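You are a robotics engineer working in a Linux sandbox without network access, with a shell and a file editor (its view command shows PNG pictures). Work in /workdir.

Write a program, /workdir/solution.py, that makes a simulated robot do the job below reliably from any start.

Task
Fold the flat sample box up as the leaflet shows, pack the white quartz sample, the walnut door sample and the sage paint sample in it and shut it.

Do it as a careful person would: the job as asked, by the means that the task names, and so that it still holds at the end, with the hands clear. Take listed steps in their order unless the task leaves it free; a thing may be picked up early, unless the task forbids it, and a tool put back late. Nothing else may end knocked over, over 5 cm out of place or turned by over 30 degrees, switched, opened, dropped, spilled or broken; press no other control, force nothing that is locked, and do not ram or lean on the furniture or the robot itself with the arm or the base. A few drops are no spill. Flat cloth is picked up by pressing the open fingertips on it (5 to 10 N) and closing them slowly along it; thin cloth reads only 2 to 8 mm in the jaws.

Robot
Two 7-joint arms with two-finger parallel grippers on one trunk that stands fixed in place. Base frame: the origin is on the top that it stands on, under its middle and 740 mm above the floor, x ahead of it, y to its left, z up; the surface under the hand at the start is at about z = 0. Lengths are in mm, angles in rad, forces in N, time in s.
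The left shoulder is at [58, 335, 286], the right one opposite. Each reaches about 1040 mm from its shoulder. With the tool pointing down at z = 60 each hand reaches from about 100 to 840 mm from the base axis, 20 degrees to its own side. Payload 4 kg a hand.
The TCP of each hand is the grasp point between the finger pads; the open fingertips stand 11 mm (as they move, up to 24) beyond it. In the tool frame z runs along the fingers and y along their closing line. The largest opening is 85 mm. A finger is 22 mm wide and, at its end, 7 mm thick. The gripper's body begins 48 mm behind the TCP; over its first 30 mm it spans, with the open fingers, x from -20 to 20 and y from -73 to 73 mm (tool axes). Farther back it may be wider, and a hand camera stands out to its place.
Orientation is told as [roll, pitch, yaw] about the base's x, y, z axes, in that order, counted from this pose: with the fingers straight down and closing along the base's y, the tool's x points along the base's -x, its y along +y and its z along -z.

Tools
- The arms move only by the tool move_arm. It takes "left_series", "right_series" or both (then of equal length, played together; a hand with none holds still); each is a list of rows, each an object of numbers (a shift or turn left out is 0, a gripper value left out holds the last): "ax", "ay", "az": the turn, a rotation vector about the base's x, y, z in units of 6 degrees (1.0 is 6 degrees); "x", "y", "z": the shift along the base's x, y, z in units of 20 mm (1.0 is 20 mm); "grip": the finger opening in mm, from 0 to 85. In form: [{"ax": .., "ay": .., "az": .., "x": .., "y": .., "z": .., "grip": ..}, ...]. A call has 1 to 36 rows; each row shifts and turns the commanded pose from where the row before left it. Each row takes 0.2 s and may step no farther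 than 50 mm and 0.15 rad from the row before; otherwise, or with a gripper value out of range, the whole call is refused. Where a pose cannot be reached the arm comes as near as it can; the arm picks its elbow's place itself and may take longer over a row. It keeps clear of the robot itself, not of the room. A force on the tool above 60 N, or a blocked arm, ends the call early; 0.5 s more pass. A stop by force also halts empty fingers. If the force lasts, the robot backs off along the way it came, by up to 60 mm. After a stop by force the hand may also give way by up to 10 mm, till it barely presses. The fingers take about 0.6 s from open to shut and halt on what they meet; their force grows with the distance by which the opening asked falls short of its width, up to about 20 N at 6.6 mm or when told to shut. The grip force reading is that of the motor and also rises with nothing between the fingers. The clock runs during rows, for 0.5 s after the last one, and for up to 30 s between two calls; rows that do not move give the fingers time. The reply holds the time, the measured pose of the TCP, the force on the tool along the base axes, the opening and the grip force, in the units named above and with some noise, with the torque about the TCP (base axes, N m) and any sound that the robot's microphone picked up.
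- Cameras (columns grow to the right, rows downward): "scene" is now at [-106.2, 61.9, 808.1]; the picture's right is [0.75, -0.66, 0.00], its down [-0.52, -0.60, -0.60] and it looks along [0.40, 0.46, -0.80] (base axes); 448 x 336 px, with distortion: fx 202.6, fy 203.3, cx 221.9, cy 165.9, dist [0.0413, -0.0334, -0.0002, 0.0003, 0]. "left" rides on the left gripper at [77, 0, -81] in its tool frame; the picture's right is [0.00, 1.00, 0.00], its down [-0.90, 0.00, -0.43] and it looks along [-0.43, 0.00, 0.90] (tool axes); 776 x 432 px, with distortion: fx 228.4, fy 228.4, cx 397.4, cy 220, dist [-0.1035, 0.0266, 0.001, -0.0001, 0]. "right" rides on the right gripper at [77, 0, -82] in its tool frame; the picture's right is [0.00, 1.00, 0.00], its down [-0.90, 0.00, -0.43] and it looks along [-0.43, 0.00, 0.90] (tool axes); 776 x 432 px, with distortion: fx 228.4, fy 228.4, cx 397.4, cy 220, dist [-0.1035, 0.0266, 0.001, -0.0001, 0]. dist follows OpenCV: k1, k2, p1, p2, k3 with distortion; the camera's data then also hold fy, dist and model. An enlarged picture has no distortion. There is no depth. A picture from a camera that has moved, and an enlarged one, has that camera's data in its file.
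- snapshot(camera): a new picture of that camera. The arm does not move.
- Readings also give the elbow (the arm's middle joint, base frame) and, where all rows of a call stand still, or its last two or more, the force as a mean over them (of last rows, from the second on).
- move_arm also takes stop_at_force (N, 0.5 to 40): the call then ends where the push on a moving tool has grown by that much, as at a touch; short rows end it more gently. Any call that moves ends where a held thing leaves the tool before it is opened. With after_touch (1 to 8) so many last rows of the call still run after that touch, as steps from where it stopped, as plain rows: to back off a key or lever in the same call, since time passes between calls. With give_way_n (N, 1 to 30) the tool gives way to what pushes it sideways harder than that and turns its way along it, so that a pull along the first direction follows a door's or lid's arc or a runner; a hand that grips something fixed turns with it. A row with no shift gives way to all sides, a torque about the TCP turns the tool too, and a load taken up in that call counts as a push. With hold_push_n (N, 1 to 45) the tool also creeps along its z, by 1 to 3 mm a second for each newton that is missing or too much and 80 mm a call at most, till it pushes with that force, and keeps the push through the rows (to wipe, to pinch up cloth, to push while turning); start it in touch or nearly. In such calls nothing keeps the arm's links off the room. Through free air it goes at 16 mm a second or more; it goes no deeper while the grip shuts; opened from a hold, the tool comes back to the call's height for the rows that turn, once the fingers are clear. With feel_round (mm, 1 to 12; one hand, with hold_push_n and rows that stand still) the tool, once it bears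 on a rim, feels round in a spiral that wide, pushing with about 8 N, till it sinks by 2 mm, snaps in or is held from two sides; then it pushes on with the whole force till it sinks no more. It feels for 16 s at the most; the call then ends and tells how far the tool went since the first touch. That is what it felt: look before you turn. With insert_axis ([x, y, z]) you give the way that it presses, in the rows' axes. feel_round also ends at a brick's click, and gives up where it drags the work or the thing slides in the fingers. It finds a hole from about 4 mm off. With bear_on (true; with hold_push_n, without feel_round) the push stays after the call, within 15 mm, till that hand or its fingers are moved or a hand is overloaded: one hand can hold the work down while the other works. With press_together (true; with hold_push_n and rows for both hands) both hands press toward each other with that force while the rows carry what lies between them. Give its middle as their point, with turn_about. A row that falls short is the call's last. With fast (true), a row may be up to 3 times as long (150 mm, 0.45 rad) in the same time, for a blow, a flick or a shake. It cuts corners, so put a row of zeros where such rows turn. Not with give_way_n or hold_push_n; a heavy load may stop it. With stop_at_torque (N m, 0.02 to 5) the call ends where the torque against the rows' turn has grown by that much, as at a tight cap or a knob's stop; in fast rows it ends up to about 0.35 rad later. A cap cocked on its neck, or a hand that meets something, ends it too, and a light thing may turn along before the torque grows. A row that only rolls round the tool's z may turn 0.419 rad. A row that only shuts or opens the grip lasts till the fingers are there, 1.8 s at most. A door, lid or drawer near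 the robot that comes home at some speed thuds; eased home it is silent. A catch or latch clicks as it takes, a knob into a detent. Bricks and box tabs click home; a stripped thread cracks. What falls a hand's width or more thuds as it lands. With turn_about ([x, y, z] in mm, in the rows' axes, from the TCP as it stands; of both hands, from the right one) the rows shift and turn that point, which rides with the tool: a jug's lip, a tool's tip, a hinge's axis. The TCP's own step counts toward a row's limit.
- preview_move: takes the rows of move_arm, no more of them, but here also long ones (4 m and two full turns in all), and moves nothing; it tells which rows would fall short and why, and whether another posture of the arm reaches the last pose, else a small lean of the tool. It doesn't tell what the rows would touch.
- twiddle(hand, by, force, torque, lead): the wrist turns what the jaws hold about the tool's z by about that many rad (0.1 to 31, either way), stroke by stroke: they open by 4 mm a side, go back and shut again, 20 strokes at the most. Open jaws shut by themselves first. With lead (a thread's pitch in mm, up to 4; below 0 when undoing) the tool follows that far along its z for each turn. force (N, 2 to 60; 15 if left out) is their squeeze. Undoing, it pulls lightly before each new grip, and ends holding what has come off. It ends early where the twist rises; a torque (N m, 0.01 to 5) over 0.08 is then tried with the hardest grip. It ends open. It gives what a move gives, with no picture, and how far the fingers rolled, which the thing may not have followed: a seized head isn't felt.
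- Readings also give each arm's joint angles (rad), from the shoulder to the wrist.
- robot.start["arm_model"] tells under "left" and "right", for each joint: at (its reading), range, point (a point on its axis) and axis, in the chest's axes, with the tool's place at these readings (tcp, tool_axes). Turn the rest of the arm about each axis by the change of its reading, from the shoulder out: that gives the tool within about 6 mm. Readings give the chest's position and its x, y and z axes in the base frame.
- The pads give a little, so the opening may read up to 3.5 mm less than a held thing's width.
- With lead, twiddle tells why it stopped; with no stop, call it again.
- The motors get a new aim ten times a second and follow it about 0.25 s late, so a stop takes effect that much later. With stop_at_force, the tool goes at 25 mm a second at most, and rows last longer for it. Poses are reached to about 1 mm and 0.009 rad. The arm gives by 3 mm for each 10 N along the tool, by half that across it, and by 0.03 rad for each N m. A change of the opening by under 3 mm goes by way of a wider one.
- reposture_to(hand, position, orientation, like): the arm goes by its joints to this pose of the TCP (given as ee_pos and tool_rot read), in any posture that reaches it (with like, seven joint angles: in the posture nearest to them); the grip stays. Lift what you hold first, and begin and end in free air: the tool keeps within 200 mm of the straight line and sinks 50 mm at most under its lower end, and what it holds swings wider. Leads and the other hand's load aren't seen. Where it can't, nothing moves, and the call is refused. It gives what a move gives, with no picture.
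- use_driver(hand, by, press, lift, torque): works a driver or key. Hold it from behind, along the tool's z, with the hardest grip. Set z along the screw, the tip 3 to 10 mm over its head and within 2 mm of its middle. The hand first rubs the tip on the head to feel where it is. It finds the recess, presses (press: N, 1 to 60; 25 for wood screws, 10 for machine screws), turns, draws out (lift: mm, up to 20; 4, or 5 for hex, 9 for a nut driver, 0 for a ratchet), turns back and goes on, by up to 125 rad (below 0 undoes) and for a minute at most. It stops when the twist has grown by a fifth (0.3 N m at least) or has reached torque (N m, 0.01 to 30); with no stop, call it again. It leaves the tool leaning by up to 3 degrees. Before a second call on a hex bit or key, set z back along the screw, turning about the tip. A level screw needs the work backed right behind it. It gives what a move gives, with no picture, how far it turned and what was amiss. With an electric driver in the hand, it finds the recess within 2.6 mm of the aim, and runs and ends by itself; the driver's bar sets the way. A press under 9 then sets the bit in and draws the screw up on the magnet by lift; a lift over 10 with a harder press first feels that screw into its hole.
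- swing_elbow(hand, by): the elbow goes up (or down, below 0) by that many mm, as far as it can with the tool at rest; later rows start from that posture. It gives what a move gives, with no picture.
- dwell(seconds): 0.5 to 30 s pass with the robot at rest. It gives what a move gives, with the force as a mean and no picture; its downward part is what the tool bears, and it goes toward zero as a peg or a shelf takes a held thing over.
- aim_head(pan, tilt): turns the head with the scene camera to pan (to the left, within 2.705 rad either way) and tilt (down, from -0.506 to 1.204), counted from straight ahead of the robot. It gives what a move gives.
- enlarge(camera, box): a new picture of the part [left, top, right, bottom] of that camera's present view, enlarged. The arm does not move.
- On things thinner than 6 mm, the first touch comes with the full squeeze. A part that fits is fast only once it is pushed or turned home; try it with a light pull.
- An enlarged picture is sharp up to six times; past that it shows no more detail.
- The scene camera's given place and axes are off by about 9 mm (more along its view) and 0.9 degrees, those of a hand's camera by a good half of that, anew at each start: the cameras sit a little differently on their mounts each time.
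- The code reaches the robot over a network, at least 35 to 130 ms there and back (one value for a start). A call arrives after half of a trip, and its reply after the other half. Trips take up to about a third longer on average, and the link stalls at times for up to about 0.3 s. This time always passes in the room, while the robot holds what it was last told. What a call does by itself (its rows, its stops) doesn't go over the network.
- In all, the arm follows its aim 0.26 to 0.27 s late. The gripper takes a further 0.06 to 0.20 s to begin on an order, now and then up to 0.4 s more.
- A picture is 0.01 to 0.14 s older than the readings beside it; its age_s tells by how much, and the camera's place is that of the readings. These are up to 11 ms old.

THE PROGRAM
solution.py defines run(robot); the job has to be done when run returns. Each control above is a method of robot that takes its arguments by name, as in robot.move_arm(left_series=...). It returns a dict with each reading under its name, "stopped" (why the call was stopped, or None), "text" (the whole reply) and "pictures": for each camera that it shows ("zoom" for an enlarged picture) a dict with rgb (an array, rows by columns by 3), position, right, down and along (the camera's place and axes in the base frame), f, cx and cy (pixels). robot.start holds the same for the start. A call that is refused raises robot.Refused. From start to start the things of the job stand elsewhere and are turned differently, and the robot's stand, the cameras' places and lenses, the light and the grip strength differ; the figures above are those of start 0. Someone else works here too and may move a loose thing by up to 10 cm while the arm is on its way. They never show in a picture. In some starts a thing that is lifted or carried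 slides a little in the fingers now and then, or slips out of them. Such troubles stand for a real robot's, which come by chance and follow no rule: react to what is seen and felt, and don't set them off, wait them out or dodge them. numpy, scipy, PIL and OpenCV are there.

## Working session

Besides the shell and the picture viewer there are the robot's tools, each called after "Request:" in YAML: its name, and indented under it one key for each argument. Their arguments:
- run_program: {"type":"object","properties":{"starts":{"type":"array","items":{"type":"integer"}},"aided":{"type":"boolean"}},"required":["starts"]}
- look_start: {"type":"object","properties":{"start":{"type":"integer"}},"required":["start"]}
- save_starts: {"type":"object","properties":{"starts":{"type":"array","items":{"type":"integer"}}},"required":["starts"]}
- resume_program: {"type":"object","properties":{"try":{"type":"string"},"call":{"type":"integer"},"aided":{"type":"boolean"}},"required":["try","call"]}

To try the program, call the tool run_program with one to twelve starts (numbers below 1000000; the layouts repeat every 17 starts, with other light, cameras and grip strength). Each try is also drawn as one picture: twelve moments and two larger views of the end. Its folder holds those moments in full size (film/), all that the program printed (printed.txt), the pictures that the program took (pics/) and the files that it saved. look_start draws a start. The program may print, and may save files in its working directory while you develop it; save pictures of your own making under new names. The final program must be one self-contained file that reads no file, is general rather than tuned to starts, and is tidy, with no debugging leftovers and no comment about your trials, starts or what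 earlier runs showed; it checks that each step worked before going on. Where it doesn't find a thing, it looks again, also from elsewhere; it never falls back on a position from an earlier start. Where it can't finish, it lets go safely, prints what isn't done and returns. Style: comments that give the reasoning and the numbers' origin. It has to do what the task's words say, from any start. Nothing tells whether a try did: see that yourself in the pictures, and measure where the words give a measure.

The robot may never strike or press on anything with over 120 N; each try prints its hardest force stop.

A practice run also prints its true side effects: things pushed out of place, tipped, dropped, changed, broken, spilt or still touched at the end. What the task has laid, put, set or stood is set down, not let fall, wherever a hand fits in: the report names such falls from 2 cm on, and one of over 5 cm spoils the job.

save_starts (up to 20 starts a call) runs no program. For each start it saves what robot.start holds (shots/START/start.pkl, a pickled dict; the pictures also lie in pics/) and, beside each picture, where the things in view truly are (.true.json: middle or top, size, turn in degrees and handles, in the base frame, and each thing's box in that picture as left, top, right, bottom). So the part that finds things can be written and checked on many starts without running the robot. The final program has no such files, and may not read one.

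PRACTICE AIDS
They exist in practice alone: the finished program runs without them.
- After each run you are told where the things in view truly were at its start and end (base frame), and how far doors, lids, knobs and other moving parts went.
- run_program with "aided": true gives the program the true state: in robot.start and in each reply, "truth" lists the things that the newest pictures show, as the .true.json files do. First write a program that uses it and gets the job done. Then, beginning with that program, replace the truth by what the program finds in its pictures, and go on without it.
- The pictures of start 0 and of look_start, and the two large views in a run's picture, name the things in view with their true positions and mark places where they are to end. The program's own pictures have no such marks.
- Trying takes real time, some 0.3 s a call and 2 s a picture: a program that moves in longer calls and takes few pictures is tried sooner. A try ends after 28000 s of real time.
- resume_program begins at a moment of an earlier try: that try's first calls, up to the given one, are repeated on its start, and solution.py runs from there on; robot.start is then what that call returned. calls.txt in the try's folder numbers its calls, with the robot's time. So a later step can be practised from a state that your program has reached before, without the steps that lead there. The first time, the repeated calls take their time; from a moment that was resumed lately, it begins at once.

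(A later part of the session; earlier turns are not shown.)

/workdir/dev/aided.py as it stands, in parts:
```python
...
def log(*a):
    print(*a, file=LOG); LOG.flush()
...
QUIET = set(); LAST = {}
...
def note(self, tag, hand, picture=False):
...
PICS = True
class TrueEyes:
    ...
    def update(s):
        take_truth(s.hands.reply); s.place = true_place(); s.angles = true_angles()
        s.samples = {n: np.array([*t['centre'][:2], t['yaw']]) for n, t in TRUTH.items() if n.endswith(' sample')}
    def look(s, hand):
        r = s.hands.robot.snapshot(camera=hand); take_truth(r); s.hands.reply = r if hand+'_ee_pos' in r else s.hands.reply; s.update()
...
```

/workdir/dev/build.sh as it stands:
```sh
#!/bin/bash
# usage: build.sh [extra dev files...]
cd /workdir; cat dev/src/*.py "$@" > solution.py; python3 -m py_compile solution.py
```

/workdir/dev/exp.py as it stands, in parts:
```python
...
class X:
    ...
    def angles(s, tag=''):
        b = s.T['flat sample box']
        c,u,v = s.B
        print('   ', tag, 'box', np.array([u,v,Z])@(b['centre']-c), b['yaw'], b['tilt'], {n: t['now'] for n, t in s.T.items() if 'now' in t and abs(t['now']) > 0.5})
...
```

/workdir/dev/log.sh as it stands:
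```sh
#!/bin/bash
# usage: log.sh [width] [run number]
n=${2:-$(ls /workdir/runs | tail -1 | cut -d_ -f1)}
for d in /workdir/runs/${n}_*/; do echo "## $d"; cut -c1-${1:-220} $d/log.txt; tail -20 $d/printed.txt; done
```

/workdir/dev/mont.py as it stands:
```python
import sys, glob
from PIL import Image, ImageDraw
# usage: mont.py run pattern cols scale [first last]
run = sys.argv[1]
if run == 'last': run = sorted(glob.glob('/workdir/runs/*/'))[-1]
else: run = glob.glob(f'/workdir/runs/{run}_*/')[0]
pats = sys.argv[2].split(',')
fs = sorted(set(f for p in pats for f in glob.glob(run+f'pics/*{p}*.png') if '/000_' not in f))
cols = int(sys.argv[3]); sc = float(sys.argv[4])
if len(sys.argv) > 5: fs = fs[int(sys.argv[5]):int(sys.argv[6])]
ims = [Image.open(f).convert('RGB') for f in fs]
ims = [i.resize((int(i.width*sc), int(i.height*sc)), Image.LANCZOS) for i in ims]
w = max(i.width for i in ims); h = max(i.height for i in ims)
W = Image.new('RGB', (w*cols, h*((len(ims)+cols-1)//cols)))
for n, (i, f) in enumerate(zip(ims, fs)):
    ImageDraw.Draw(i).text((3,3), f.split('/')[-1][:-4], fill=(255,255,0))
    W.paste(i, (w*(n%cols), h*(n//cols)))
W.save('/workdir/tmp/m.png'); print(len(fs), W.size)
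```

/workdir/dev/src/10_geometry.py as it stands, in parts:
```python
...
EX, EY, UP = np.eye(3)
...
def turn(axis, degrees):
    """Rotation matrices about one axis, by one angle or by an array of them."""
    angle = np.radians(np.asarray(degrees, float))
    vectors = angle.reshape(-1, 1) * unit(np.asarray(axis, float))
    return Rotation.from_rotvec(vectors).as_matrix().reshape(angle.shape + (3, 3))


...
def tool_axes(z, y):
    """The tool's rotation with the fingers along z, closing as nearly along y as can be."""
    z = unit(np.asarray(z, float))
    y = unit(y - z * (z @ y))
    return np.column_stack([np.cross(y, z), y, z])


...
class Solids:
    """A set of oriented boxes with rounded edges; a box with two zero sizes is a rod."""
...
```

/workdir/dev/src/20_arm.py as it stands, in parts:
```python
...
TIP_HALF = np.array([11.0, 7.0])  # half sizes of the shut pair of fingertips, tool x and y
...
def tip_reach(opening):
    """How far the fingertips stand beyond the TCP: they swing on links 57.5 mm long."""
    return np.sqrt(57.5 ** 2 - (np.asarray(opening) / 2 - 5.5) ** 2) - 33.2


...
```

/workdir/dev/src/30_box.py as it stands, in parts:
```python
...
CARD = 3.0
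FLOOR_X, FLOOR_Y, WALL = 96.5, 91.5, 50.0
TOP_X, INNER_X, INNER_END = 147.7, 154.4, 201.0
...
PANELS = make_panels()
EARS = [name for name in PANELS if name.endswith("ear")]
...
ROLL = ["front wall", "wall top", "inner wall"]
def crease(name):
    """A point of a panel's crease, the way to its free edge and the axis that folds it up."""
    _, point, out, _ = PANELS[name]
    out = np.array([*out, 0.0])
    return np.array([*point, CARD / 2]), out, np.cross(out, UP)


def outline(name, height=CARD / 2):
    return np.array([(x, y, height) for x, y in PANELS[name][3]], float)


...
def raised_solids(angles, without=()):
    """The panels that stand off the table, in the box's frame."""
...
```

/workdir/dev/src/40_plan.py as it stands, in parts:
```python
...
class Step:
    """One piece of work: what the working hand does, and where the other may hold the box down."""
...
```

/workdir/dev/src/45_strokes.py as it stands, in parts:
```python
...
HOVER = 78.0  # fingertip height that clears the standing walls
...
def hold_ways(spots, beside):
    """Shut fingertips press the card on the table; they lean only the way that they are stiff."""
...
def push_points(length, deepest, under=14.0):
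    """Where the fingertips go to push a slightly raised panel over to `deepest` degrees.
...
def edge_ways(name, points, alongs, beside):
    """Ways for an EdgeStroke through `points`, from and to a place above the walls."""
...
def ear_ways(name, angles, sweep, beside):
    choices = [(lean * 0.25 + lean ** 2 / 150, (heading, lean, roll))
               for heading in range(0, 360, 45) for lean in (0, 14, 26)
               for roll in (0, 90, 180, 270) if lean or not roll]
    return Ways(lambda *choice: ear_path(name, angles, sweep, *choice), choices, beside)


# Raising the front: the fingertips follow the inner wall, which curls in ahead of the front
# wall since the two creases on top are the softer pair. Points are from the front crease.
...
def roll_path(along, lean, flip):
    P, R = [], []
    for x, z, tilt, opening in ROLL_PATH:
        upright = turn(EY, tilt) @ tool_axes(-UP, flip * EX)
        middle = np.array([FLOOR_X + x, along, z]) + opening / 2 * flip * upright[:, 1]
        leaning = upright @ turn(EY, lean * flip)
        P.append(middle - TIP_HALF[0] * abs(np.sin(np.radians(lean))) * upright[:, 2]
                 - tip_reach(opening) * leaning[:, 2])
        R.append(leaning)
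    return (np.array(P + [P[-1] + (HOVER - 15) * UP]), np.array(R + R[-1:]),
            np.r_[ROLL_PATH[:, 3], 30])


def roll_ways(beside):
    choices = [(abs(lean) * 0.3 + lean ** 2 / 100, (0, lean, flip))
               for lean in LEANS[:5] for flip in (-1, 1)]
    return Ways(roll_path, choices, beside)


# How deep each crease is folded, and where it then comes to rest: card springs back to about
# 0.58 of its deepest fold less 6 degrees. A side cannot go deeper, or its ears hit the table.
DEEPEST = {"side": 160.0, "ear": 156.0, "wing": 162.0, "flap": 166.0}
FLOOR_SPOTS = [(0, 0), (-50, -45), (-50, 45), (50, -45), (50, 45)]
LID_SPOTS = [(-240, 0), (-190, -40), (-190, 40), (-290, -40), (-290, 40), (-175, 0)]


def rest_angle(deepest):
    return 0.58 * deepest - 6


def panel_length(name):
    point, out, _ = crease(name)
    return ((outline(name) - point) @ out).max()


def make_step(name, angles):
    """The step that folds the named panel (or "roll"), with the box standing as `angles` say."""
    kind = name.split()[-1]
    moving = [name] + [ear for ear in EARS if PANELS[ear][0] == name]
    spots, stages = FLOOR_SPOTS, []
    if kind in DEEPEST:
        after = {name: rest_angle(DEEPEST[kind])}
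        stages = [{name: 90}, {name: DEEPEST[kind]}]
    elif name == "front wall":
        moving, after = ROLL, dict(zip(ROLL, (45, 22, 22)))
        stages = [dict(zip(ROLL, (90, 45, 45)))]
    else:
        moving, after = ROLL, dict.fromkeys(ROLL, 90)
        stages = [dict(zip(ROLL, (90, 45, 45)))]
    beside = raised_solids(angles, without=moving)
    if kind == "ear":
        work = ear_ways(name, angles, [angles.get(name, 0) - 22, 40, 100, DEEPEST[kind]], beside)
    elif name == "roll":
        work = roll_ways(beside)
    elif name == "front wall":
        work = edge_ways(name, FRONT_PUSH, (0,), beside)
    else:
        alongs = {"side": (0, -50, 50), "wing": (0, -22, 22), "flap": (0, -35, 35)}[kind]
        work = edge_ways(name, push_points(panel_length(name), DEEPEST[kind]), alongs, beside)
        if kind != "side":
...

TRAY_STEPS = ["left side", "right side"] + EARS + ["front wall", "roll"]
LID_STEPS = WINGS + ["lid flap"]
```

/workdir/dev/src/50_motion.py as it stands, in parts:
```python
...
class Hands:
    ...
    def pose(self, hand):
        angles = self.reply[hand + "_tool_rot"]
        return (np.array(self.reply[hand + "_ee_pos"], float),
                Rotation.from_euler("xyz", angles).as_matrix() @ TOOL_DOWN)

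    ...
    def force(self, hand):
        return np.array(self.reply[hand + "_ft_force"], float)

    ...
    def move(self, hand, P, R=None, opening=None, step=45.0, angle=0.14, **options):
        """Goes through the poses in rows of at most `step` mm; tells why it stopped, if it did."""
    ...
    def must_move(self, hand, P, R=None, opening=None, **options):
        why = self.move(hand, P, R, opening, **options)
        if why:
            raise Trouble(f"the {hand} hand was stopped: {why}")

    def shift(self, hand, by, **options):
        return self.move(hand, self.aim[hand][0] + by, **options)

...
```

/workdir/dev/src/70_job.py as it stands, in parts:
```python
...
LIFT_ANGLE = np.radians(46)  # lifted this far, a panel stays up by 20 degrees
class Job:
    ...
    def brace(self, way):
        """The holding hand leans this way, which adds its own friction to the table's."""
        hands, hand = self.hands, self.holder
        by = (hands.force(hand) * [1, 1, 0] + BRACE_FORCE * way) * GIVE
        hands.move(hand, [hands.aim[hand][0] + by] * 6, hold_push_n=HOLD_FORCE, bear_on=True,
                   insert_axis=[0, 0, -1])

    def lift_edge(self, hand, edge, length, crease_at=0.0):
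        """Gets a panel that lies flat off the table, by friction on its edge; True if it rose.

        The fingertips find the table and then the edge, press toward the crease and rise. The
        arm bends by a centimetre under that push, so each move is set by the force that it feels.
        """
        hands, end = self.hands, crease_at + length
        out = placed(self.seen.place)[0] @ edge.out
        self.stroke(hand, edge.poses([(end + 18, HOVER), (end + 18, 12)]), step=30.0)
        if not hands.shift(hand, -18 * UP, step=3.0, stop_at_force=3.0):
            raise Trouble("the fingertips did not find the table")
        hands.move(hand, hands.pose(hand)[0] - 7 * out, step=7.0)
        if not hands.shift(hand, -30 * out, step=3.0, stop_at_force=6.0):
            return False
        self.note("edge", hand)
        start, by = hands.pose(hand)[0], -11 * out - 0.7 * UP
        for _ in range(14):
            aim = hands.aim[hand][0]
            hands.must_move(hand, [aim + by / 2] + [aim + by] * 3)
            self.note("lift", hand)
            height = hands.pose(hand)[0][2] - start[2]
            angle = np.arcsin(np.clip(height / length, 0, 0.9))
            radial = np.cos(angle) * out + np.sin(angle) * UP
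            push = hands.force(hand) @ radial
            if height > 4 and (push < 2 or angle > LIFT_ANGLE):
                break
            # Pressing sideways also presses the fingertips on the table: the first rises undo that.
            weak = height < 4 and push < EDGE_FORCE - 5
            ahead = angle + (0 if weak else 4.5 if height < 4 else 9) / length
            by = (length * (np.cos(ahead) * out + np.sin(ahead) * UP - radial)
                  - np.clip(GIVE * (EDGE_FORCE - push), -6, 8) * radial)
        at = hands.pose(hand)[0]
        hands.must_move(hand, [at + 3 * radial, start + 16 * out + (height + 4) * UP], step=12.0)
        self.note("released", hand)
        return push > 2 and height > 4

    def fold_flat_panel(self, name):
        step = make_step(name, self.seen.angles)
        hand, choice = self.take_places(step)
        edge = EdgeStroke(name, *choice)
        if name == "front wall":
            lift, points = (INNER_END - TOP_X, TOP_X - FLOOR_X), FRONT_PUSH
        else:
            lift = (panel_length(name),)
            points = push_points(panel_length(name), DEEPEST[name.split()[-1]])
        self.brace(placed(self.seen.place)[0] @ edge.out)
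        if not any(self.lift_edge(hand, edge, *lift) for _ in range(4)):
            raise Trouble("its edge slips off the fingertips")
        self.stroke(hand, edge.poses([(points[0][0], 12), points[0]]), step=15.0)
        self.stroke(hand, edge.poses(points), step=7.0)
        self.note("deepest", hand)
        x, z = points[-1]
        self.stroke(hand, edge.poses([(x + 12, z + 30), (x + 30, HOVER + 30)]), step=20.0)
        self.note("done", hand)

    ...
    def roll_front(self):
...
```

```bash
cd /workdir && dev/log.sh 200; python3 dev/mont.py last right 2 1 2 6
```

```text
## /workdir/runs/025_start9/
left (0, 0, 1)
  188 edge l tip=215,0,0 e=0,0,0 F=2,-1,1 w=0 oF=-6,-3,43  lbe=82 lfe=78 ls=62 rbe=80 rfe=81 rs=55 box=[316. 365.  15.]t0
  189 lift l tip=215,0,3 e=10,0,4 F=15,0,1 w=0 oF=-7,-2,42  fw=1 iw=1 wt=1
  191 lift l tip=214,1,4 e=13,0,5 F=18,1,0 w=0 oF=-6,-3,43  box=[315. 365.  15.]t0
  192 lift l tip=212,1,14 e=15,1,6 F=20,-1,3 w=0 oF=-6,-3,44  fw=-0 iw=8 wt=8
  194 lift l tip=209,1,24 e=15,1,8 F=19,0,6 w=0 oF=-7,-3,44  iw=14 wt=13
  195 lift l tip=203,1,33 e=14,1,10 F=19,2,10 w=0 oF=-7,-3,43  iw=25 wt=14
  197 lift l tip=183,1,31 e=2,1,1 F=3,0,2 w=0 oF=-7,-3,43  fw=5 iw=50 wt=15
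  198 lift l tip=170,0,33 e=1,0,1 F=2,0,2 w=0 oF=-6,-3,43  fw=6 iw=63
  200 lift l tip=161,0,35 e=4,0,2 F=6,0,1 w=0 oF=-7,-3,42  fw=10 iw=75 wt=16
  201 lift l tip=148,0,36 e=4,0,1 F=5,0,1 w=0 oF=-7,-4,44  fw=12 iw=102
  202 lift l tip=133,0,36 e=1,0,0 F=3,-1,1 w=0 oF=-7,-2,43  fw=6 iw=123 wt=13
  204 lift l tip=120,0,37 e=0,0,1 F=1,0,2 w=0 oF=-7,-3,43  fw=-0 iw=126 wt=11
  205 lift l tip=107,0,37 e=1,0,1 F=0,-1,0 w=0 oF=-7,-2,43  iw=68 wt=4
  208 released l tip=230,1,41 e=-1,1,0 F=0,-1,0 w=0 oF=-7,-2,44  iw=53 wt=2
False
  211 (118, 12) l tip=226,1,12 e=0,1,0 F=0,0,0 w=0 oF=-6,-3,43  
  212 (118, 2) l tip=226,1,1 e=0,1,0 F=-1,-1,0 w=0 oF=-6,-2,43  
  213 (100, 2) l tip=207,1,2 e=0,1,0 F=0,0,1 w=0 oF=-6,-2,43  
  214 (90, 9) l tip=197,1,9 e=0,1,0 F=-1,0,0 w=0 oF=-7,-2,43  
  215 (78, 17) l tip=186,1,18 e=0,1,1 F=0,0,0 w=0 oF=-7,-1,43  fw=0 iw=63 wt=4
  217 (62, 28) l tip=169,1,28 e=0,1,0 F=1,-1,0 w=0 oF=-6,-1,43  fw=3 iw=78 wt=6
  218 (44, 42) l tip=152,0,43 e=0,0,1 F=2,0,0 w=0 oF=-6,-2,43  fw=6 iw=99 wt=8
  219 (22, 56) l tip=129,1,57 e=0,1,1 F=-1,0,1 w=0 oF=-6,-3,43  fw=0 iw=68 wt=4
  221 (0, 66) l tip=108,0,67 e=0,0,1 F=1,0,0 w=0 oF=-5,-2,43  
  222 (-18, 75) l tip=90,0,75 e=0,0,0 F=1,-1,0 w=0 oF=-7,-1,43  lfe=77
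  223 (-34, 80) l tip=73,1,80 e=-1,1,0 F=0,0,-1 w=0 oF=-5,-1,43  
  224 (-48, 80) l tip=59,0,80 e=0,0,0 F=0,0,0 w=0 oF=-5,-2,43  
  226 (-53, 72) l tip=54,1,72 e=0,1,0 F=1,-1,-1 w=0 oF=-5,-2,42  
  227 (-54, 63) l tip=53,0,63 e=-1,1,0 F=-1,0,0 w=0 oF=-6,-2,42  
  228 (-52, 55) l tip=55,1,56 e=0,1,1 F=0,-1,1 w=0 oF=-5,-2,42  
  229 (-47, 47) l tip=61,0,47 e=0,0,0 F=-1,0,0 w=0 oF=-6,-2,43  
  230 (-40, 41) l tip=68,0,41 e=0,0,0 F=0,0,0 w=0 oF=-6,-2,43  
  232 (-45, 60) l tip=63,1,60 e=0,1,0 F=-1,1,0 w=0 oF=-5,-1,42  
  233 (-45, 85) l tip=63,1,86 e=0,1,1 F=-1,0,0 w=0 oF=-5,-2,43  
  235 (-20, 110) l tip=88,1,110 e=0,1,0 F=1,1,0 w=0 oF=-6,-2,42  
  237 (20, 120) l tip=127,1,121 e=-1,1,1 F=1,1,0 w=0 oF=-5,-2,42  box=[315. 366.  15.]t0
4 (1552, 864)
```

```bash
cd /workdir && python3 - <<'EOF'
s=open('dev/src/45_strokes.py').read()
a=s.index("# Raising the front:");b=s.index("def roll_ways(")
s=s[:a]+'''# Rolling the inner wall in: the jaws straddle the wall top. The outer finger sets the front wall
# upright, then the inner one takes the inner wall round. Each line: the outer fingertip's place
# (out from the front crease, height), the tool's tilt outward, the opening.
ROLL_PATH = np.array([(62, 76, 33, 85), (60, 31, 33, 85), (36, 31, 33, 85), (18, 38, 34, 76),
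                      (2, 42, 36, 62), (2, 42, 36, 43), (2, 38, 22, 40), (2, 33, 10, 34),
                      (2, 26, 0, 23), (1.5, 20, 0, 10)], float)


def roll_path(along, lean, flip):
    P, R = [], []
    for x, z, tilt, opening in ROLL_PATH:
        upright = turn(EY, tilt) @ tool_axes(-UP, flip * EX)
        middle = np.array([FLOOR_X + x, along, z]) - opening / 2 * flip * upright[:, 1]
        leaning = upright @ turn(EY, lean * flip)
        P.append(middle - TIP_HALF[0] * abs(np.sin(np.radians(lean))) * upright[:, 2] / 2
                 - tip_reach(opening) * leaning[:, 2])
        R.append(leaning)
    return (np.array(P + [P[-1] + (HOVER - 15) * UP]), np.array(R + R[-1:]),
            np.r_[ROLL_PATH[:, 3], 30])


'''+s[b:]
a=s.index("# How deep each crease");b=s.index("TRAY_STEPS =")
s=s[:a]+'''# How deep each crease is folded, and where it then comes to rest: card springs back to about
# 0.58 of its deepest fold less 6 degrees. The sides yield only 143 degrees, as their ears then
# bear on the flat walls. The front wall goes no farther than the ears behind it.
DEEPEST = {"side": 160.0, "ear": 156.0, "inner wall": 148.0, "front wall": 86.0, "wing": 162.0,
           "flap": 166.0}
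ALONGS = {"side": (0, -50, 50), "inner wall": (0,), "front wall": (0,), "wing": (0, -22, 22),
          "flap": (0, -35, 35)}
FLOOR_SPOTS = [(0, 0), (-50, -45), (-50, 45), (50, -45), (50, 45)]
LID_SPOTS = [(-240, 0), (-190, -40), (-190, 40), (-290, -40), (-290, 40), (-175, 0)]


def kind_of(name):
    return name if name in DEEPEST else name.split()[-1]


def rest_angle(deepest):
    return 0.58 * deepest - 6


def panel_length(name):
    """From a crease to the edge that is pushed: the front wall's is the inner wall's crease."""
    point, out, _ = crease(name)
    if name == "front wall":
        return INNER_X - FLOOR_X + CARD / 2
    return ((outline(name) - point) @ out).max()


def make_step(name, angles):
    """The step that folds the named panel (or "roll"), with the box standing as `angles` say."""
    kind = kind_of(name)
    moving = [name] + [ear for ear in EARS if PANELS[ear][0] == name]
    if name == "roll":
        after, stages = dict.fromkeys(ROLL, 90), [{"front wall": 90}]
    else:
        after, stages = {name: rest_angle(DEEPEST[kind])}, [{name: 90}, {name: DEEPEST[kind]}]
    if name in ROLL + ["roll"]:
        moving = ROLL
    beside = raised_solids(angles, without=moving)
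    if kind == "ear":
        work = ear_ways(name, angles, [angles.get(name, 0) - 22, 40, 100, DEEPEST[kind]], beside)
    elif name == "roll":
        work = roll_ways(beside)
    else:
        work = edge_ways(name, push_points(panel_length(name), DEEPEST[kind]), ALONGS[kind], beside)
    swept = sum((raised_solids({**angles, **stage}, set(PANELS) - set(moving))
                 for stage in stages), raised_solids(angles))
    spots = LID_SPOTS if name in LID_STEPS else FLOOR_SPOTS
    return Step(name, work, hold_ways(spots, swept), swept, Solids(), after)


'''+s[b:]
s=s.replace('["front wall", "roll"]','["inner wall", "front wall", "roll"]')
open('dev/src/45_strokes.py','w').write(s)
s=open('dev/src/70_job.py').read()
s=s.replace("def lift_edge(self, hand, edge, length, crease_at=0.0):","def lift_edge(self, hand, edge, length, beyond):")
s=s.replace('''        hands, end = self.hands, crease_at + length
''','''        hands = self.hands
''').replace("[(end + 18, HOVER), (end + 18, 12)]","[(length + beyond, HOVER), (length + beyond, 12)]")
s=s.replace("        hands.move(hand, hands.pose(hand)[0] - 7 * out, step=7.0)\n","        hands.shift(hand, (11 - beyond) * out, step=9.0)\n")
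s=s.replace('''            height = hands.pose(hand)[0][2] - start[2]
''','''            gone = hands.pose(hand)[0] - start
            height, popped = gone[2], gone[2] > 12 and -gone @ out > 0.4 * length
''').replace("if height > 4 and (push < 2 or angle > LIFT_ANGLE):","if popped or height > 4 and (push < 2 or angle > LIFT_ANGLE):")
s=s.replace("return push > 2 and height > 4","return height > 4 and hands_force > 1.8").replace("        at = hands.pose(hand)[0]\n        hands.must_move(hand, [at + 3","        at, hands_force = hands.pose(hand)[0], np.linalg.norm(hands.force(hand))\n        hands.must_move(hand, [at + 3")
a=s.index('        if name == "front wall":\n            lift');b=s.index("        self.brace(placed")
s=s[:a]+'''        length = panel_length(name)
        points = push_points(length, DEEPEST[kind_of(name)])
        beyond = 36 if name == "front wall" else 18  # the inner wall leans out over that edge
'''+s[b:]
s=s.replace("self.lift_edge(hand, edge, *lift)","self.lift_edge(hand, edge, length, beyond)")
open('dev/src/70_job.py','w').write(s)
EOF
cat > dev/run3.py <<'EOF'
Eyes = TrueEyes
START = 9; QUIET = set(); PICS=True
def run(robot):
    job = Job(robot); hands=job.hands
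    job.holder='right'; hands.grip={'left':0,'right':0}
    job.seen.look('right'); job.seen.look('left')
    for name in ['inner wall','front wall','roll']:
        log('==', name)
        try:
            if name == 'roll': job.roll_front()
            else: job.fold_flat_panel(name)
        except Trouble as t:
            log('TROUBLE', t); job.note('trouble', 'left'); break
        job.seen.update()
    robot.snapshot(camera='left')
EOF
dev/build.sh dev/truthroom.py dev/aided.py dev/run3.py
```

```text
(no output)
```

Request:
resume_program:
  try: "021_start9"
  call: 93
  aided: true

```text
start 9: the program ran to its end; ended at 264 s after 65 calls; force stops 0; side effects: sample box is still touched; sample box inner is still touched; picture: runs/026_start9/film.png
truly, at the start (base frame, mm): flat sample box middle [312.0, 362.0, 2.0], turned 108.0 degrees; white quartz sample middle [632.0, 616.0, 10.0], turned -45.0 degrees; flat sample box inside top [310.0, 361.0, 3.0], turned 108.0 degrees; walnut door sample middle [423.0, 663.0, 10.0], turned 16.0 degrees; sage paint sample middle [600.0, 354.0, 10.0], turned -135.0 degrees; sample box leaflet middle [364.0, 30.0, 133.0], turned -142.0 degrees; flat sample box right front ear middle [392.0, 511.0, 2.0], turned to -0.0 degrees (shut 90.0, open 0.0); flat sample box wall top middle [456.0, 408.0, 2.0], turned to -0.0 degrees (shut 90.0, open 0.0); flat sample box front wall middle [428.0, 399.0, 2.0], turned to -0.0 degrees (shut 90.0, open 0.0); flat sample box inner wall middle [483.0, 417.0, 2.0], turned to 0.0 degrees (shut 90.0, open 0.0); flat sample box right side middle [276.0, 473.0, 2.0], turned to 0.0 degrees (shut 90.0, open 0.0); flat sample box left front ear middle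 [465.0, 288.0, 2.0], turned to -0.0 degrees (shut 90.0, open 0.0); flat sample box left side middle [348.0, 250.0, 2.0], turned to 0.0 degrees (shut 90.0, open 0.0); flat sample box left back ear middle [233.0, 213.0, 2.0], turned to 0.0 degrees (shut 90.0, open 0.0); flat sample box right back ear middle [160.0, 435.0, 2.0], turned to 0.0 degrees (shut 90.0, open 0.0); flat sample box back wall middle [196.0, 324.0, 2.0], turned to -0.0 degrees (shut 90.0, open 0.0)
truly, at the end (base frame, mm): flat sample box middle [315.0, 365.0, 1.0], turned 105.0 degrees; white quartz sample middle [632.0, 616.0, 10.0], turned -45.0 degrees; flat sample box inside top [313.0, 365.0, 3.0], turned 105.0 degrees; walnut door sample middle [423.0, 663.0, 10.0], turned 16.0 degrees; sage paint sample middle [600.0, 354.0, 10.0], turned -135.0 degrees; flat sample box inner wall middle [422.0, 395.0, 65.0], turned to 82.5 degrees (shut 90.0, open 0.0); flat sample box left back ear middle [241.0, 267.0, 36.0], turned to 81.5 degrees (shut 90.0, open 0.0); flat sample box wall top middle [439.0, 399.0, 46.0], turned to 2.7 degrees (shut 90.0, open 0.0); flat sample box front wall middle [423.0, 395.0, 22.0], turned to 53.9 degrees (shut 90.0, open 0.0); flat sample box left side middle [342.0, 267.0, 25.0], turned to 66.7 degrees (shut 90.0, open 0.0); flat sample box back wall middle [197.0, 333.0, 2.0], turned to 0.6 degrees (shut 90.0, open 0.0); flat sample box left front ear middle [431.0, 319.0, 36.0], turned to 77.7 degrees (shut 90.0, open 0.0); flat sample box right front ear middle [389.0, 465.0, 37.0], turned to 80.9 degrees (shut 90.0, open 0.0); flat sample box right back ear middle [200.0, 414.0, 37.0], turned to 79.6 degrees (shut 90.0, open 0.0); flat sample box right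 side middle [288.0, 464.0, 25.0], turned to 64.5 degrees (shut 90.0, open 0.0); flat sample box lid middle [84.0, 302.0, 2.0], turned to -0.6 degrees (shut 90.0, open 0.0)
truly, parts that move: flat sample box right front ear turns from 90 (shut) to 0 (open) degrees: -0 at the start, -0 to 104.4 on the way, 80.9 at the end; flat sample box wall top turns from 90 (shut) to 0 (open) degrees: -0 at the start, -10.8 to 15.1 on the way, 2.7 at the end; flat sample box front wall turns from 90 (shut) to 0 (open) degrees: -0 at the start, -0.1 to 86.6 on the way, 53.9 at the end; flat sample box inner wall turns from 90 (shut) to 0 (open) degrees: 0 at the start, 0 to 132.9 on the way, 82.5 at the end; flat sample box right side turns from 90 (shut) to 0 (open) degrees: 0 at the start, 0 to 64.5 on the way, 64.5 at the end; flat sample box left front ear turns from 90 (shut) to 0 (open) degrees: -0 at the start, -0 to 101.4 on the way, 77.7 at the end; flat sample box left side turns from 90 (shut) to 0 (open) degrees: 0 at the start, 0 to 66.7 on the way, 66.7 at the end; flat sample box left back ear turns from 90 (shut) to 0 (open) degrees: 0 at the start, 0 to 81.6 on the way, 81.5 at the end
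```

```bash
cd /workdir && dev/log.sh 200; ls runs/026*/pics | grep png | tr '\n' ' '
```

```text
## /workdir/runs/026_start9/
== inner wall
  188 edge l tip=215,0,0 e=0,0,0 F=1,-1,1 w=0 oF=-6,-3,43  lbe=82 lfe=78 ls=62 rbe=80 rfe=81 rs=55 box=[316. 365.  15.]t0
  189 lift l tip=215,0,4 e=10,0,4 F=14,-1,0 w=0 oF=-7,-2,42  fw=1 iw=1 wt=1 box=[315. 365.  15.]t0
  191 lift l tip=214,1,4 e=14,0,5 F=18,1,0 w=0 oF=-6,-3,43  fw=0 wt=2
  192 lift l tip=213,1,9 e=15,1,6 F=21,0,2 w=0 oF=-6,-3,44  iw=5 wt=5
  194 lift l tip=211,1,19 e=15,1,7 F=19,0,5 w=0 oF=-7,-3,44  iw=11 wt=10
  195 lift l tip=206,1,28 e=15,1,9 F=21,0,9 w=0 oF=-7,-3,44  iw=18 wt=14 box=[314. 365.  15.]t0
  197 lift l tip=185,0,27 e=1,0,1 F=4,0,2 w=0 oF=-6,-3,44  fw=4 iw=48 wt=15
  198 released l tip=231,0,30 e=0,0,-1 F=1,0,0 w=0 oF=-7,-2,43  fw=1 iw=22 wt=4
  205 deepest l tip=140,0,21 e=1,0,1 F=4,-1,2 w=0 oF=-6,-2,43  iw=133 wt=14 box=[315. 365.  15.]t0
  207 done l tip=169,1,108 e=0,1,0 F=-1,1,0 w=0 oF=-7,-2,43  iw=67 wt=4
== front wall
  218 edge l tip=167,0,0 e=0,0,0 F=3,-1,1 w=0 oF=-8,-1,43  fw=0 iw=88 wt=6
  220 lift l tip=166,0,1 e=10,0,2 F=14,1,1 w=0 oF=-6,-1,43  fw=1
  221 lift l tip=166,1,2 e=14,0,3 F=18,0,0 w=0 oF=-7,-1,44  fw=2
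  223 lift l tip=165,1,7 e=14,0,3 F=20,1,1 w=0 oF=-8,-1,44  fw=7 lfe=77 wt=7 box=[314. 365.  15.]t0
  224 lift l tip=163,1,17 e=15,0,5 F=20,2,4 w=0 oF=-7,0,44  fw=17 wt=8
  226 lift l tip=158,1,27 e=14,1,6 F=17,2,7 w=0 oF=-8,-2,43  fw=27 iw=82
  227 lift l tip=152,1,35 e=14,0,7 F=18,1,11 w=0 oF=-7,-1,43  fw=38 iw=72 wt=6
  228 lift l tip=133,0,34 e=1,0,-1 F=3,1,1 w=0 oF=-7,-2,44  fw=64 iw=68
  230 released l tip=183,0,37 e=0,0,-1 F=0,0,-1 w=0 oF=-8,-1,44  fw=30 iw=67 wt=4
  236 deepest l tip=114,-1,46 e=1,-1,0 F=4,-1,1 w=0 oF=-8,-1,44  fw=84 iw=60 lfe=94 rfe=98 rs=56
  237 done l tip=143,0,108 e=0,0,0 F=1,0,0 w=0 oF=-8,-3,44  fw=40 iw=61 lfe=78 rfe=81 wt=5
== roll
  244 roll 0 l tip=123,0,99 e=0,0,0 F=0,0,0 w=85 oF=-7,-1,44  box=[315. 365.  15.]t0
  247 roll 1 l tip=121,0,55 e=0,0,0 F=0,1,0 w=85 oF=-7,-1,45  
  248 roll 2 l tip=97,0,55 e=0,0,0 F=0,0,0 w=85 oF=-7,0,43  fw=44
  250 roll 3 l tip=83,0,59 e=0,0,0 F=1,-1,0 w=77 oF=-7,-1,43  fw=66 wt=4
  251 roll 4 l tip=75,0,60 e=1,0,0 F=5,1,-1 w=62 oF=-7,-1,44  fw=86 iw=59 lfe=96 rfe=99 rs=57 wt=3
  252 roll 5 l tip=87,0,55 e=4,0,-1 F=9,0,0 w=54 oF=-7,-2,44  fw=74 iw=89 lfe=86 ls=64 rfe=91 rs=60 wt=-11
  254 roll 6 l tip=79,0,52 e=-2,0,5 F=-3,-1,10 w=53 oF=-6,-1,43  fw=83 iw=88 lfe=101 ls=66 rfe=104 rs=63 wt=-7
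  256 roll 7 l tip=82,0,46 e=0,0,8 F=-1,1,17 w=49 oF=-7,-1,43  fw=79 iw=86 lfe=98 rfe=101 wt=-3
  258 roll 8 l tip=92,0,35 e=4,0,7 F=5,-1,14 w=43 oF=-6,0,43  fw=80 iw=70 lfe=87 rfe=90 wt=-0
  259 roll 9 l tip=101,0,31 e=7,0,9 F=7,2,19 w=43 oF=-6,-1,44  fw=71 iw=79 lfe=81 ls=67 rfe=84 rs=64 wt=0
  260 squeezed l tip=101,0,32 e=7,0,9 F=8,2,19 w=43 oF=-6,-1,44  iw=80
  262 opened l tip=101,0,32 e=8,0,10 F=1,-1,0 w=43 oF=-6,-1,43  iw=78 rfe=83 wt=2
TROUBLE the left hand was stopped: stopped in row 4 (left hand): the held thing left the tool; the commanded pose is now the measured one
  264 trouble l tip=93,-1,69 e=0,0,0 F=1,0,1 w=31 oF=-6,-2,43 ['stopped in row 4 (left hand): the held thing left the tool; the commanded pose is now the measured one'] bw=1 fw=54 iw=82 lfe=78 lid=-1 
119_left.png 120_right.png 121_left.png 123_left.png 142_left.png 164_left.png 166_right.png 168_right.png 170_right.png 173_right.png 175_right.png 177_right.png 179_right.png 181_right.png 183_right.png 185_right.png 187_right.png 191_left.png 
```

```bash
cd /workdir && python3 - <<'EOF'
from PIL import Image
ims=[Image.open(f'runs/026_start9/pics/{n}_right.png') for n in (173,175,177,179,181,183)]
W=Image.new('RGB',(776*2,432*3))
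for i,m in enumerate(ims): W.paste(m,(776*(i%2),432*(i//2)))
W.save('tmp/m.png')
EOF
```

```text
(no output)
```

View /workdir/tmp/m.png

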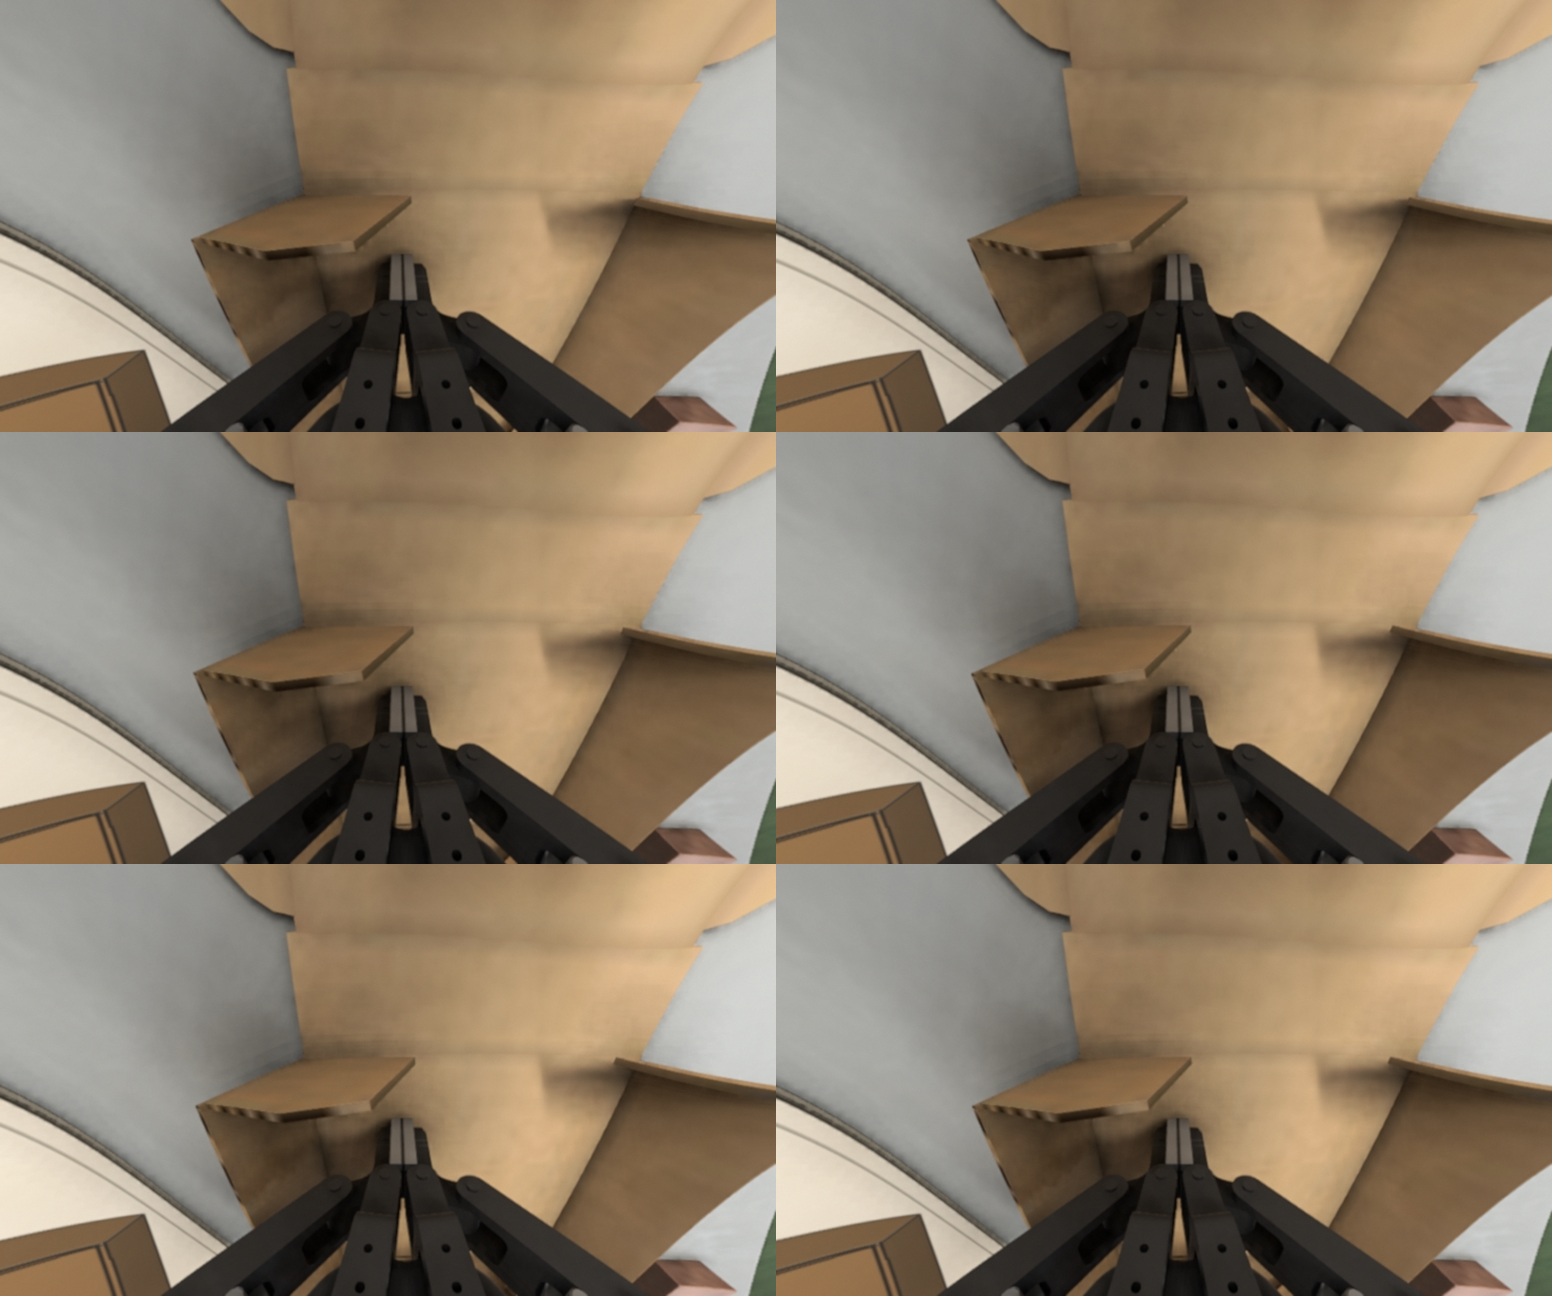

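```bash
cd /workdir && python3 - <<'EOF'
s=open('dev/src/45_strokes.py').read()
a=s.index("# Rolling the inner wall in:");b=s.index("def roll_path(")
s=s[:a]+'''# Rolling the inner wall in: the jaws straddle the wall top. The inner finger pushes on the inner
# wall's back, which brings the front wall up too, and takes it round while the outer finger keeps
# the front wall upright. Each line: the inner fingertip's place (out from the front crease,
# height), the tool's tilt outward, the opening.
ROLL_PATH = np.array([(62, 104, 28, 50), (62, 62, 28, 50), (24, 62, 28, 50), (-2, 66, 28, 50),
                      (-20, 66, 28, 42), (-27, 58, 27, 34), (-29, 48, 18, 34), (-27, 38, 8, 29),
                      (-19, 26, 0, 21), (-8.5, 20, 0, 10)], float)


'''+s[b:]
s=s.replace("along, z]) - opening / 2 * flip","along, z]) + opening / 2 * flip")
open('dev/src/45_strokes.py','w').write(s)
EOF
cat > dev/run3.py <<'EOF'
Eyes = TrueEyes
START = 9; QUIET = set(); PICS=False
def run(robot):
    job = Job(robot); hands=job.hands
    job.holder='right'; hands.grip={'left':0,'right':0}
    job.seen.look('right'); job.seen.look('left')
    for name in ['roll']:
        log('==', name)
        try:
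            if name == 'roll': job.roll_front()
            else: job.fold_flat_panel(name)
        except Trouble as t:
            log('TROUBLE', t); job.note('trouble', 'left'); break
        job.seen.update()
    robot.snapshot(camera='left')
EOF
dev/build.sh dev/truthroom.py dev/aided.py dev/run3.py; grep -n "" runs/026*/calls.txt | sed -n '28,45p;120,140p' | tr '\n' ';'
```

```text
28:28 54.9 s move_arm;29:29 57.1 s reposture_to;30:30 60.6 s move_arm;31:31 60.7 s snapshot;32:32 62.2 s move_arm;33:33 63.3 s move_arm;34:34 65.5 s move_arm;35:35 68.3 s move_arm;36:36 68.4 s snapshot;37:37 70.3 s move_arm;38:38 71.7 s move_arm;39:39 73.6 s move_arm;40:40 74.5 s move_arm;41:41 76.3 s move_arm;42:42 77.8 s move_arm;43:43 79.2 s move_arm;44:44 80.7 s move_arm;45:45 82.1 s move_arm;120:120 219.7 s move_arm;121:121 221.1 s move_arm;122:122 222.6 s move_arm;123:123 224.1 s move_arm;124:124 225.5 s move_arm;125:125 227.0 s move_arm;126:126 228.4 s move_arm;127:127 230.1 s move_arm;128:128 231.4 s move_arm;129:129 235.8 s move_arm;130:130 237.3 s move_arm;131:131 241.3 s move_arm;132:132 243.1 s reposture_to;133:133 243.3 s snapshot;134:134 244.2 s move_arm;135:135 244.3 s snapshot;136:136 246.6 s move_arm;137:137 246.7 s snapshot;138:138 248.2 s move_arm;139:139 248.3 s snapshot;140:140 249.6 s move_arm;
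```

Request:
resume_program:
  try: "026_start9"
  call: 133
  aided: true

```text
start 9: the program ran to its end; ended at 259 s after 15 calls; force stops 1, the hardest at 66 N; side effects: sample box is still touched; sample box inner is still touched; picture: runs/027_start9/film.png
truly, at the start (base frame, mm): flat sample box middle [312.0, 362.0, 2.0], turned 108.0 degrees; white quartz sample middle [632.0, 616.0, 10.0], turned -45.0 degrees; flat sample box inside top [310.0, 361.0, 3.0], turned 108.0 degrees; walnut door sample middle [423.0, 663.0, 10.0], turned 16.0 degrees; sage paint sample middle [600.0, 354.0, 10.0], turned -135.0 degrees; sample box leaflet middle [364.0, 30.0, 133.0], turned -142.0 degrees; flat sample box right front ear middle [392.0, 511.0, 2.0], turned to -0.0 degrees (shut 90.0, open 0.0); flat sample box wall top middle [456.0, 408.0, 2.0], turned to -0.0 degrees (shut 90.0, open 0.0); flat sample box front wall middle [428.0, 399.0, 2.0], turned to -0.0 degrees (shut 90.0, open 0.0); flat sample box inner wall middle [483.0, 417.0, 2.0], turned to 0.0 degrees (shut 90.0, open 0.0); flat sample box right side middle [276.0, 473.0, 2.0], turned to 0.0 degrees (shut 90.0, open 0.0); flat sample box left front ear middle [465.0, 288.0, 2.0], turned to -0.0 degrees (shut 90.0, open 0.0); flat sample box left side middle [348.0, 250.0, 2.0], turned to 0.0 degrees (shut 90.0, open 0.0); flat sample box left back ear middle [233.0, 213.0, 2.0], turned to 0.0 degrees (shut 90.0, open 0.0); flat sample box right back ear middle [160.0, 435.0, 2.0], turned to 0.0 degrees (shut 90.0, open 0.0); flat sample box back wall middle [196.0, 324.0, 2.0], turned to -0.0 degrees (shut 90.0, open 0.0)
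truly, at the end (base frame, mm): flat sample box middle [314.0, 365.0, 2.0], turned 105.0 degrees; white quartz sample middle [632.0, 616.0, 10.0], turned -45.0 degrees; flat sample box inside top [313.0, 365.0, 3.0], turned 105.0 degrees; walnut door sample middle [423.0, 663.0, 10.0], turned 16.0 degrees; sage paint sample middle [600.0, 354.0, 10.0], turned -135.0 degrees; flat sample box wall top middle [399.0, 389.0, 55.0], turned to 3.9 degrees (shut 90.0, open 0.0); flat sample box inner wall middle [374.0, 382.0, 58.0], turned to 78.4 degrees (shut 90.0, open 0.0); flat sample box front wall middle [403.0, 390.0, 27.0], turned to 99.2 degrees (shut 90.0, open 0.0); flat sample box left back ear middle [239.0, 271.0, 34.0], turned to 81.4 degrees (shut 90.0, open 0.0); flat sample box left side middle [340.0, 270.0, 26.0], turned to 74.3 degrees (shut 90.0, open 0.0); flat sample box back wall middle [196.0, 333.0, 2.0], turned to 0.3 degrees (shut 90.0, open 0.0); flat sample box left front ear middle [405.0, 308.0, 32.0], turned to 136.3 degrees (shut 90.0, open 0.0); flat sample box right front ear middle [361.0, 463.0, 32.0], turned to 140.1 degrees (shut 90.0, open 0.0); flat sample box right back ear middle [200.0, 410.0, 34.0], turned to 79.5 degrees (shut 90.0, open 0.0); flat sample box right side middle [288.0, 461.0, 26.0], turned to 72.0 degrees (shut 90.0, open 0.0); flat sample box lid middle [83.0, 302.0, 2.0], turned to -0.3 degrees (shut 90.0, open 0.0)
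truly, parts that move: flat sample box right front ear turns from 90 (shut) to 0 (open) degrees: -0 at the start, -0 to 142 on the way, 140.1 at the end; flat sample box wall top turns from 90 (shut) to 0 (open) degrees: -0 at the start, -0 to 14.4 on the way, 3.9 at the end; flat sample box front wall turns from 90 (shut) to 0 (open) degrees: -0 at the start, -0.2 to 99.6 on the way, 99.2 at the end; flat sample box inner wall turns from 90 (shut) to 0 (open) degrees: 0 at the start, 0 to 132.4 on the way, 78.4 at the end; flat sample box right side turns from 90 (shut) to 0 (open) degrees: 0 at the start, 0 to 72 on the way, 72 at the end; flat sample box left front ear turns from 90 (shut) to 0 (open) degrees: -0 at the start, -0 to 136.8 on the way, 136.3 at the end; flat sample box left side turns from 90 (shut) to 0 (open) degrees: 0 at the start, 0 to 74.6 on the way, 74.3 at the end; flat sample box left back ear turns from 90 (shut) to 0 (open) degrees: 0 at the start, 0 to 81.6 on the way, 81.4 at the end
```

```bash
cd /workdir && dev/log.sh 250
```

```text
## /workdir/runs/027_start9/
== roll
  246 roll 0 l tip=181,0,93 e=1,0,0 F=0,0,0 w=50 oF=-7,-1,45  fw=40 iw=62 lbe=82 lfe=78 ls=62 rbe=80 rfe=81 rs=56 wt=2 box=[315. 365.  15.]t0
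  248 roll 1 l tip=180,0,50 e=0,0,0 F=0,-1,1 w=50 oF=-7,-1,44  
  250 roll 2 l tip=143,0,51 e=0,0,1 F=2,0,1 w=50 oF=-7,-1,43  fw=50 iw=82 wt=3
  252 roll 3 l tip=117,1,55 e=0,1,1 F=1,0,1 w=50 oF=-7,-1,43  fw=72 iw=81 lfe=90 rfe=97 rs=57
  253 roll 4 l tip=96,0,57 e=0,0,1 F=1,0,2 w=42 oF=-7,-1,44  fw=83 iw=78 lfe=105 ls=64 rfe=108 rs=59
  254 roll 5 l tip=83,0,55 e=-2,0,4 F=-2,1,10 w=36 oF=-6,0,44  fw=92 lfe=119 ls=67 rfe=123 rs=63
  256 roll 6 l tip=78,0,53 e=-6,0,10 F=-10,1,22 w=37 oF=-7,-1,44  fw=98 lfe=132 ls=72 rfe=137 rs=69 box=[315. 366.  15.]t0
  258 roll 7 l tip=75,0,54 e=-8,0,18 F=-15,0,46 w=33 oF=-7,0,44  fw=100 lfe=137 ls=75 rfe=142 rs=72 wt=5
TROUBLE the left hand was stopped: stopped in row 3 (left hand): the force on the tool passed its limit at 66 N (the readings are from after the stop); the commanded pose is now the measured one
  259 trouble l tip=75,0,57 e=0,0,0 F=2,1,8 w=24 oF=-1,-2,3 ['stopped in row 3 (left hand): the force on the tool passed its limit at 66 N (the readings are from after the '] fw=99 lbe=81 lfe=136 ls=74 rfe=140 wt=4 box=[314. 365.  15.]t0
```

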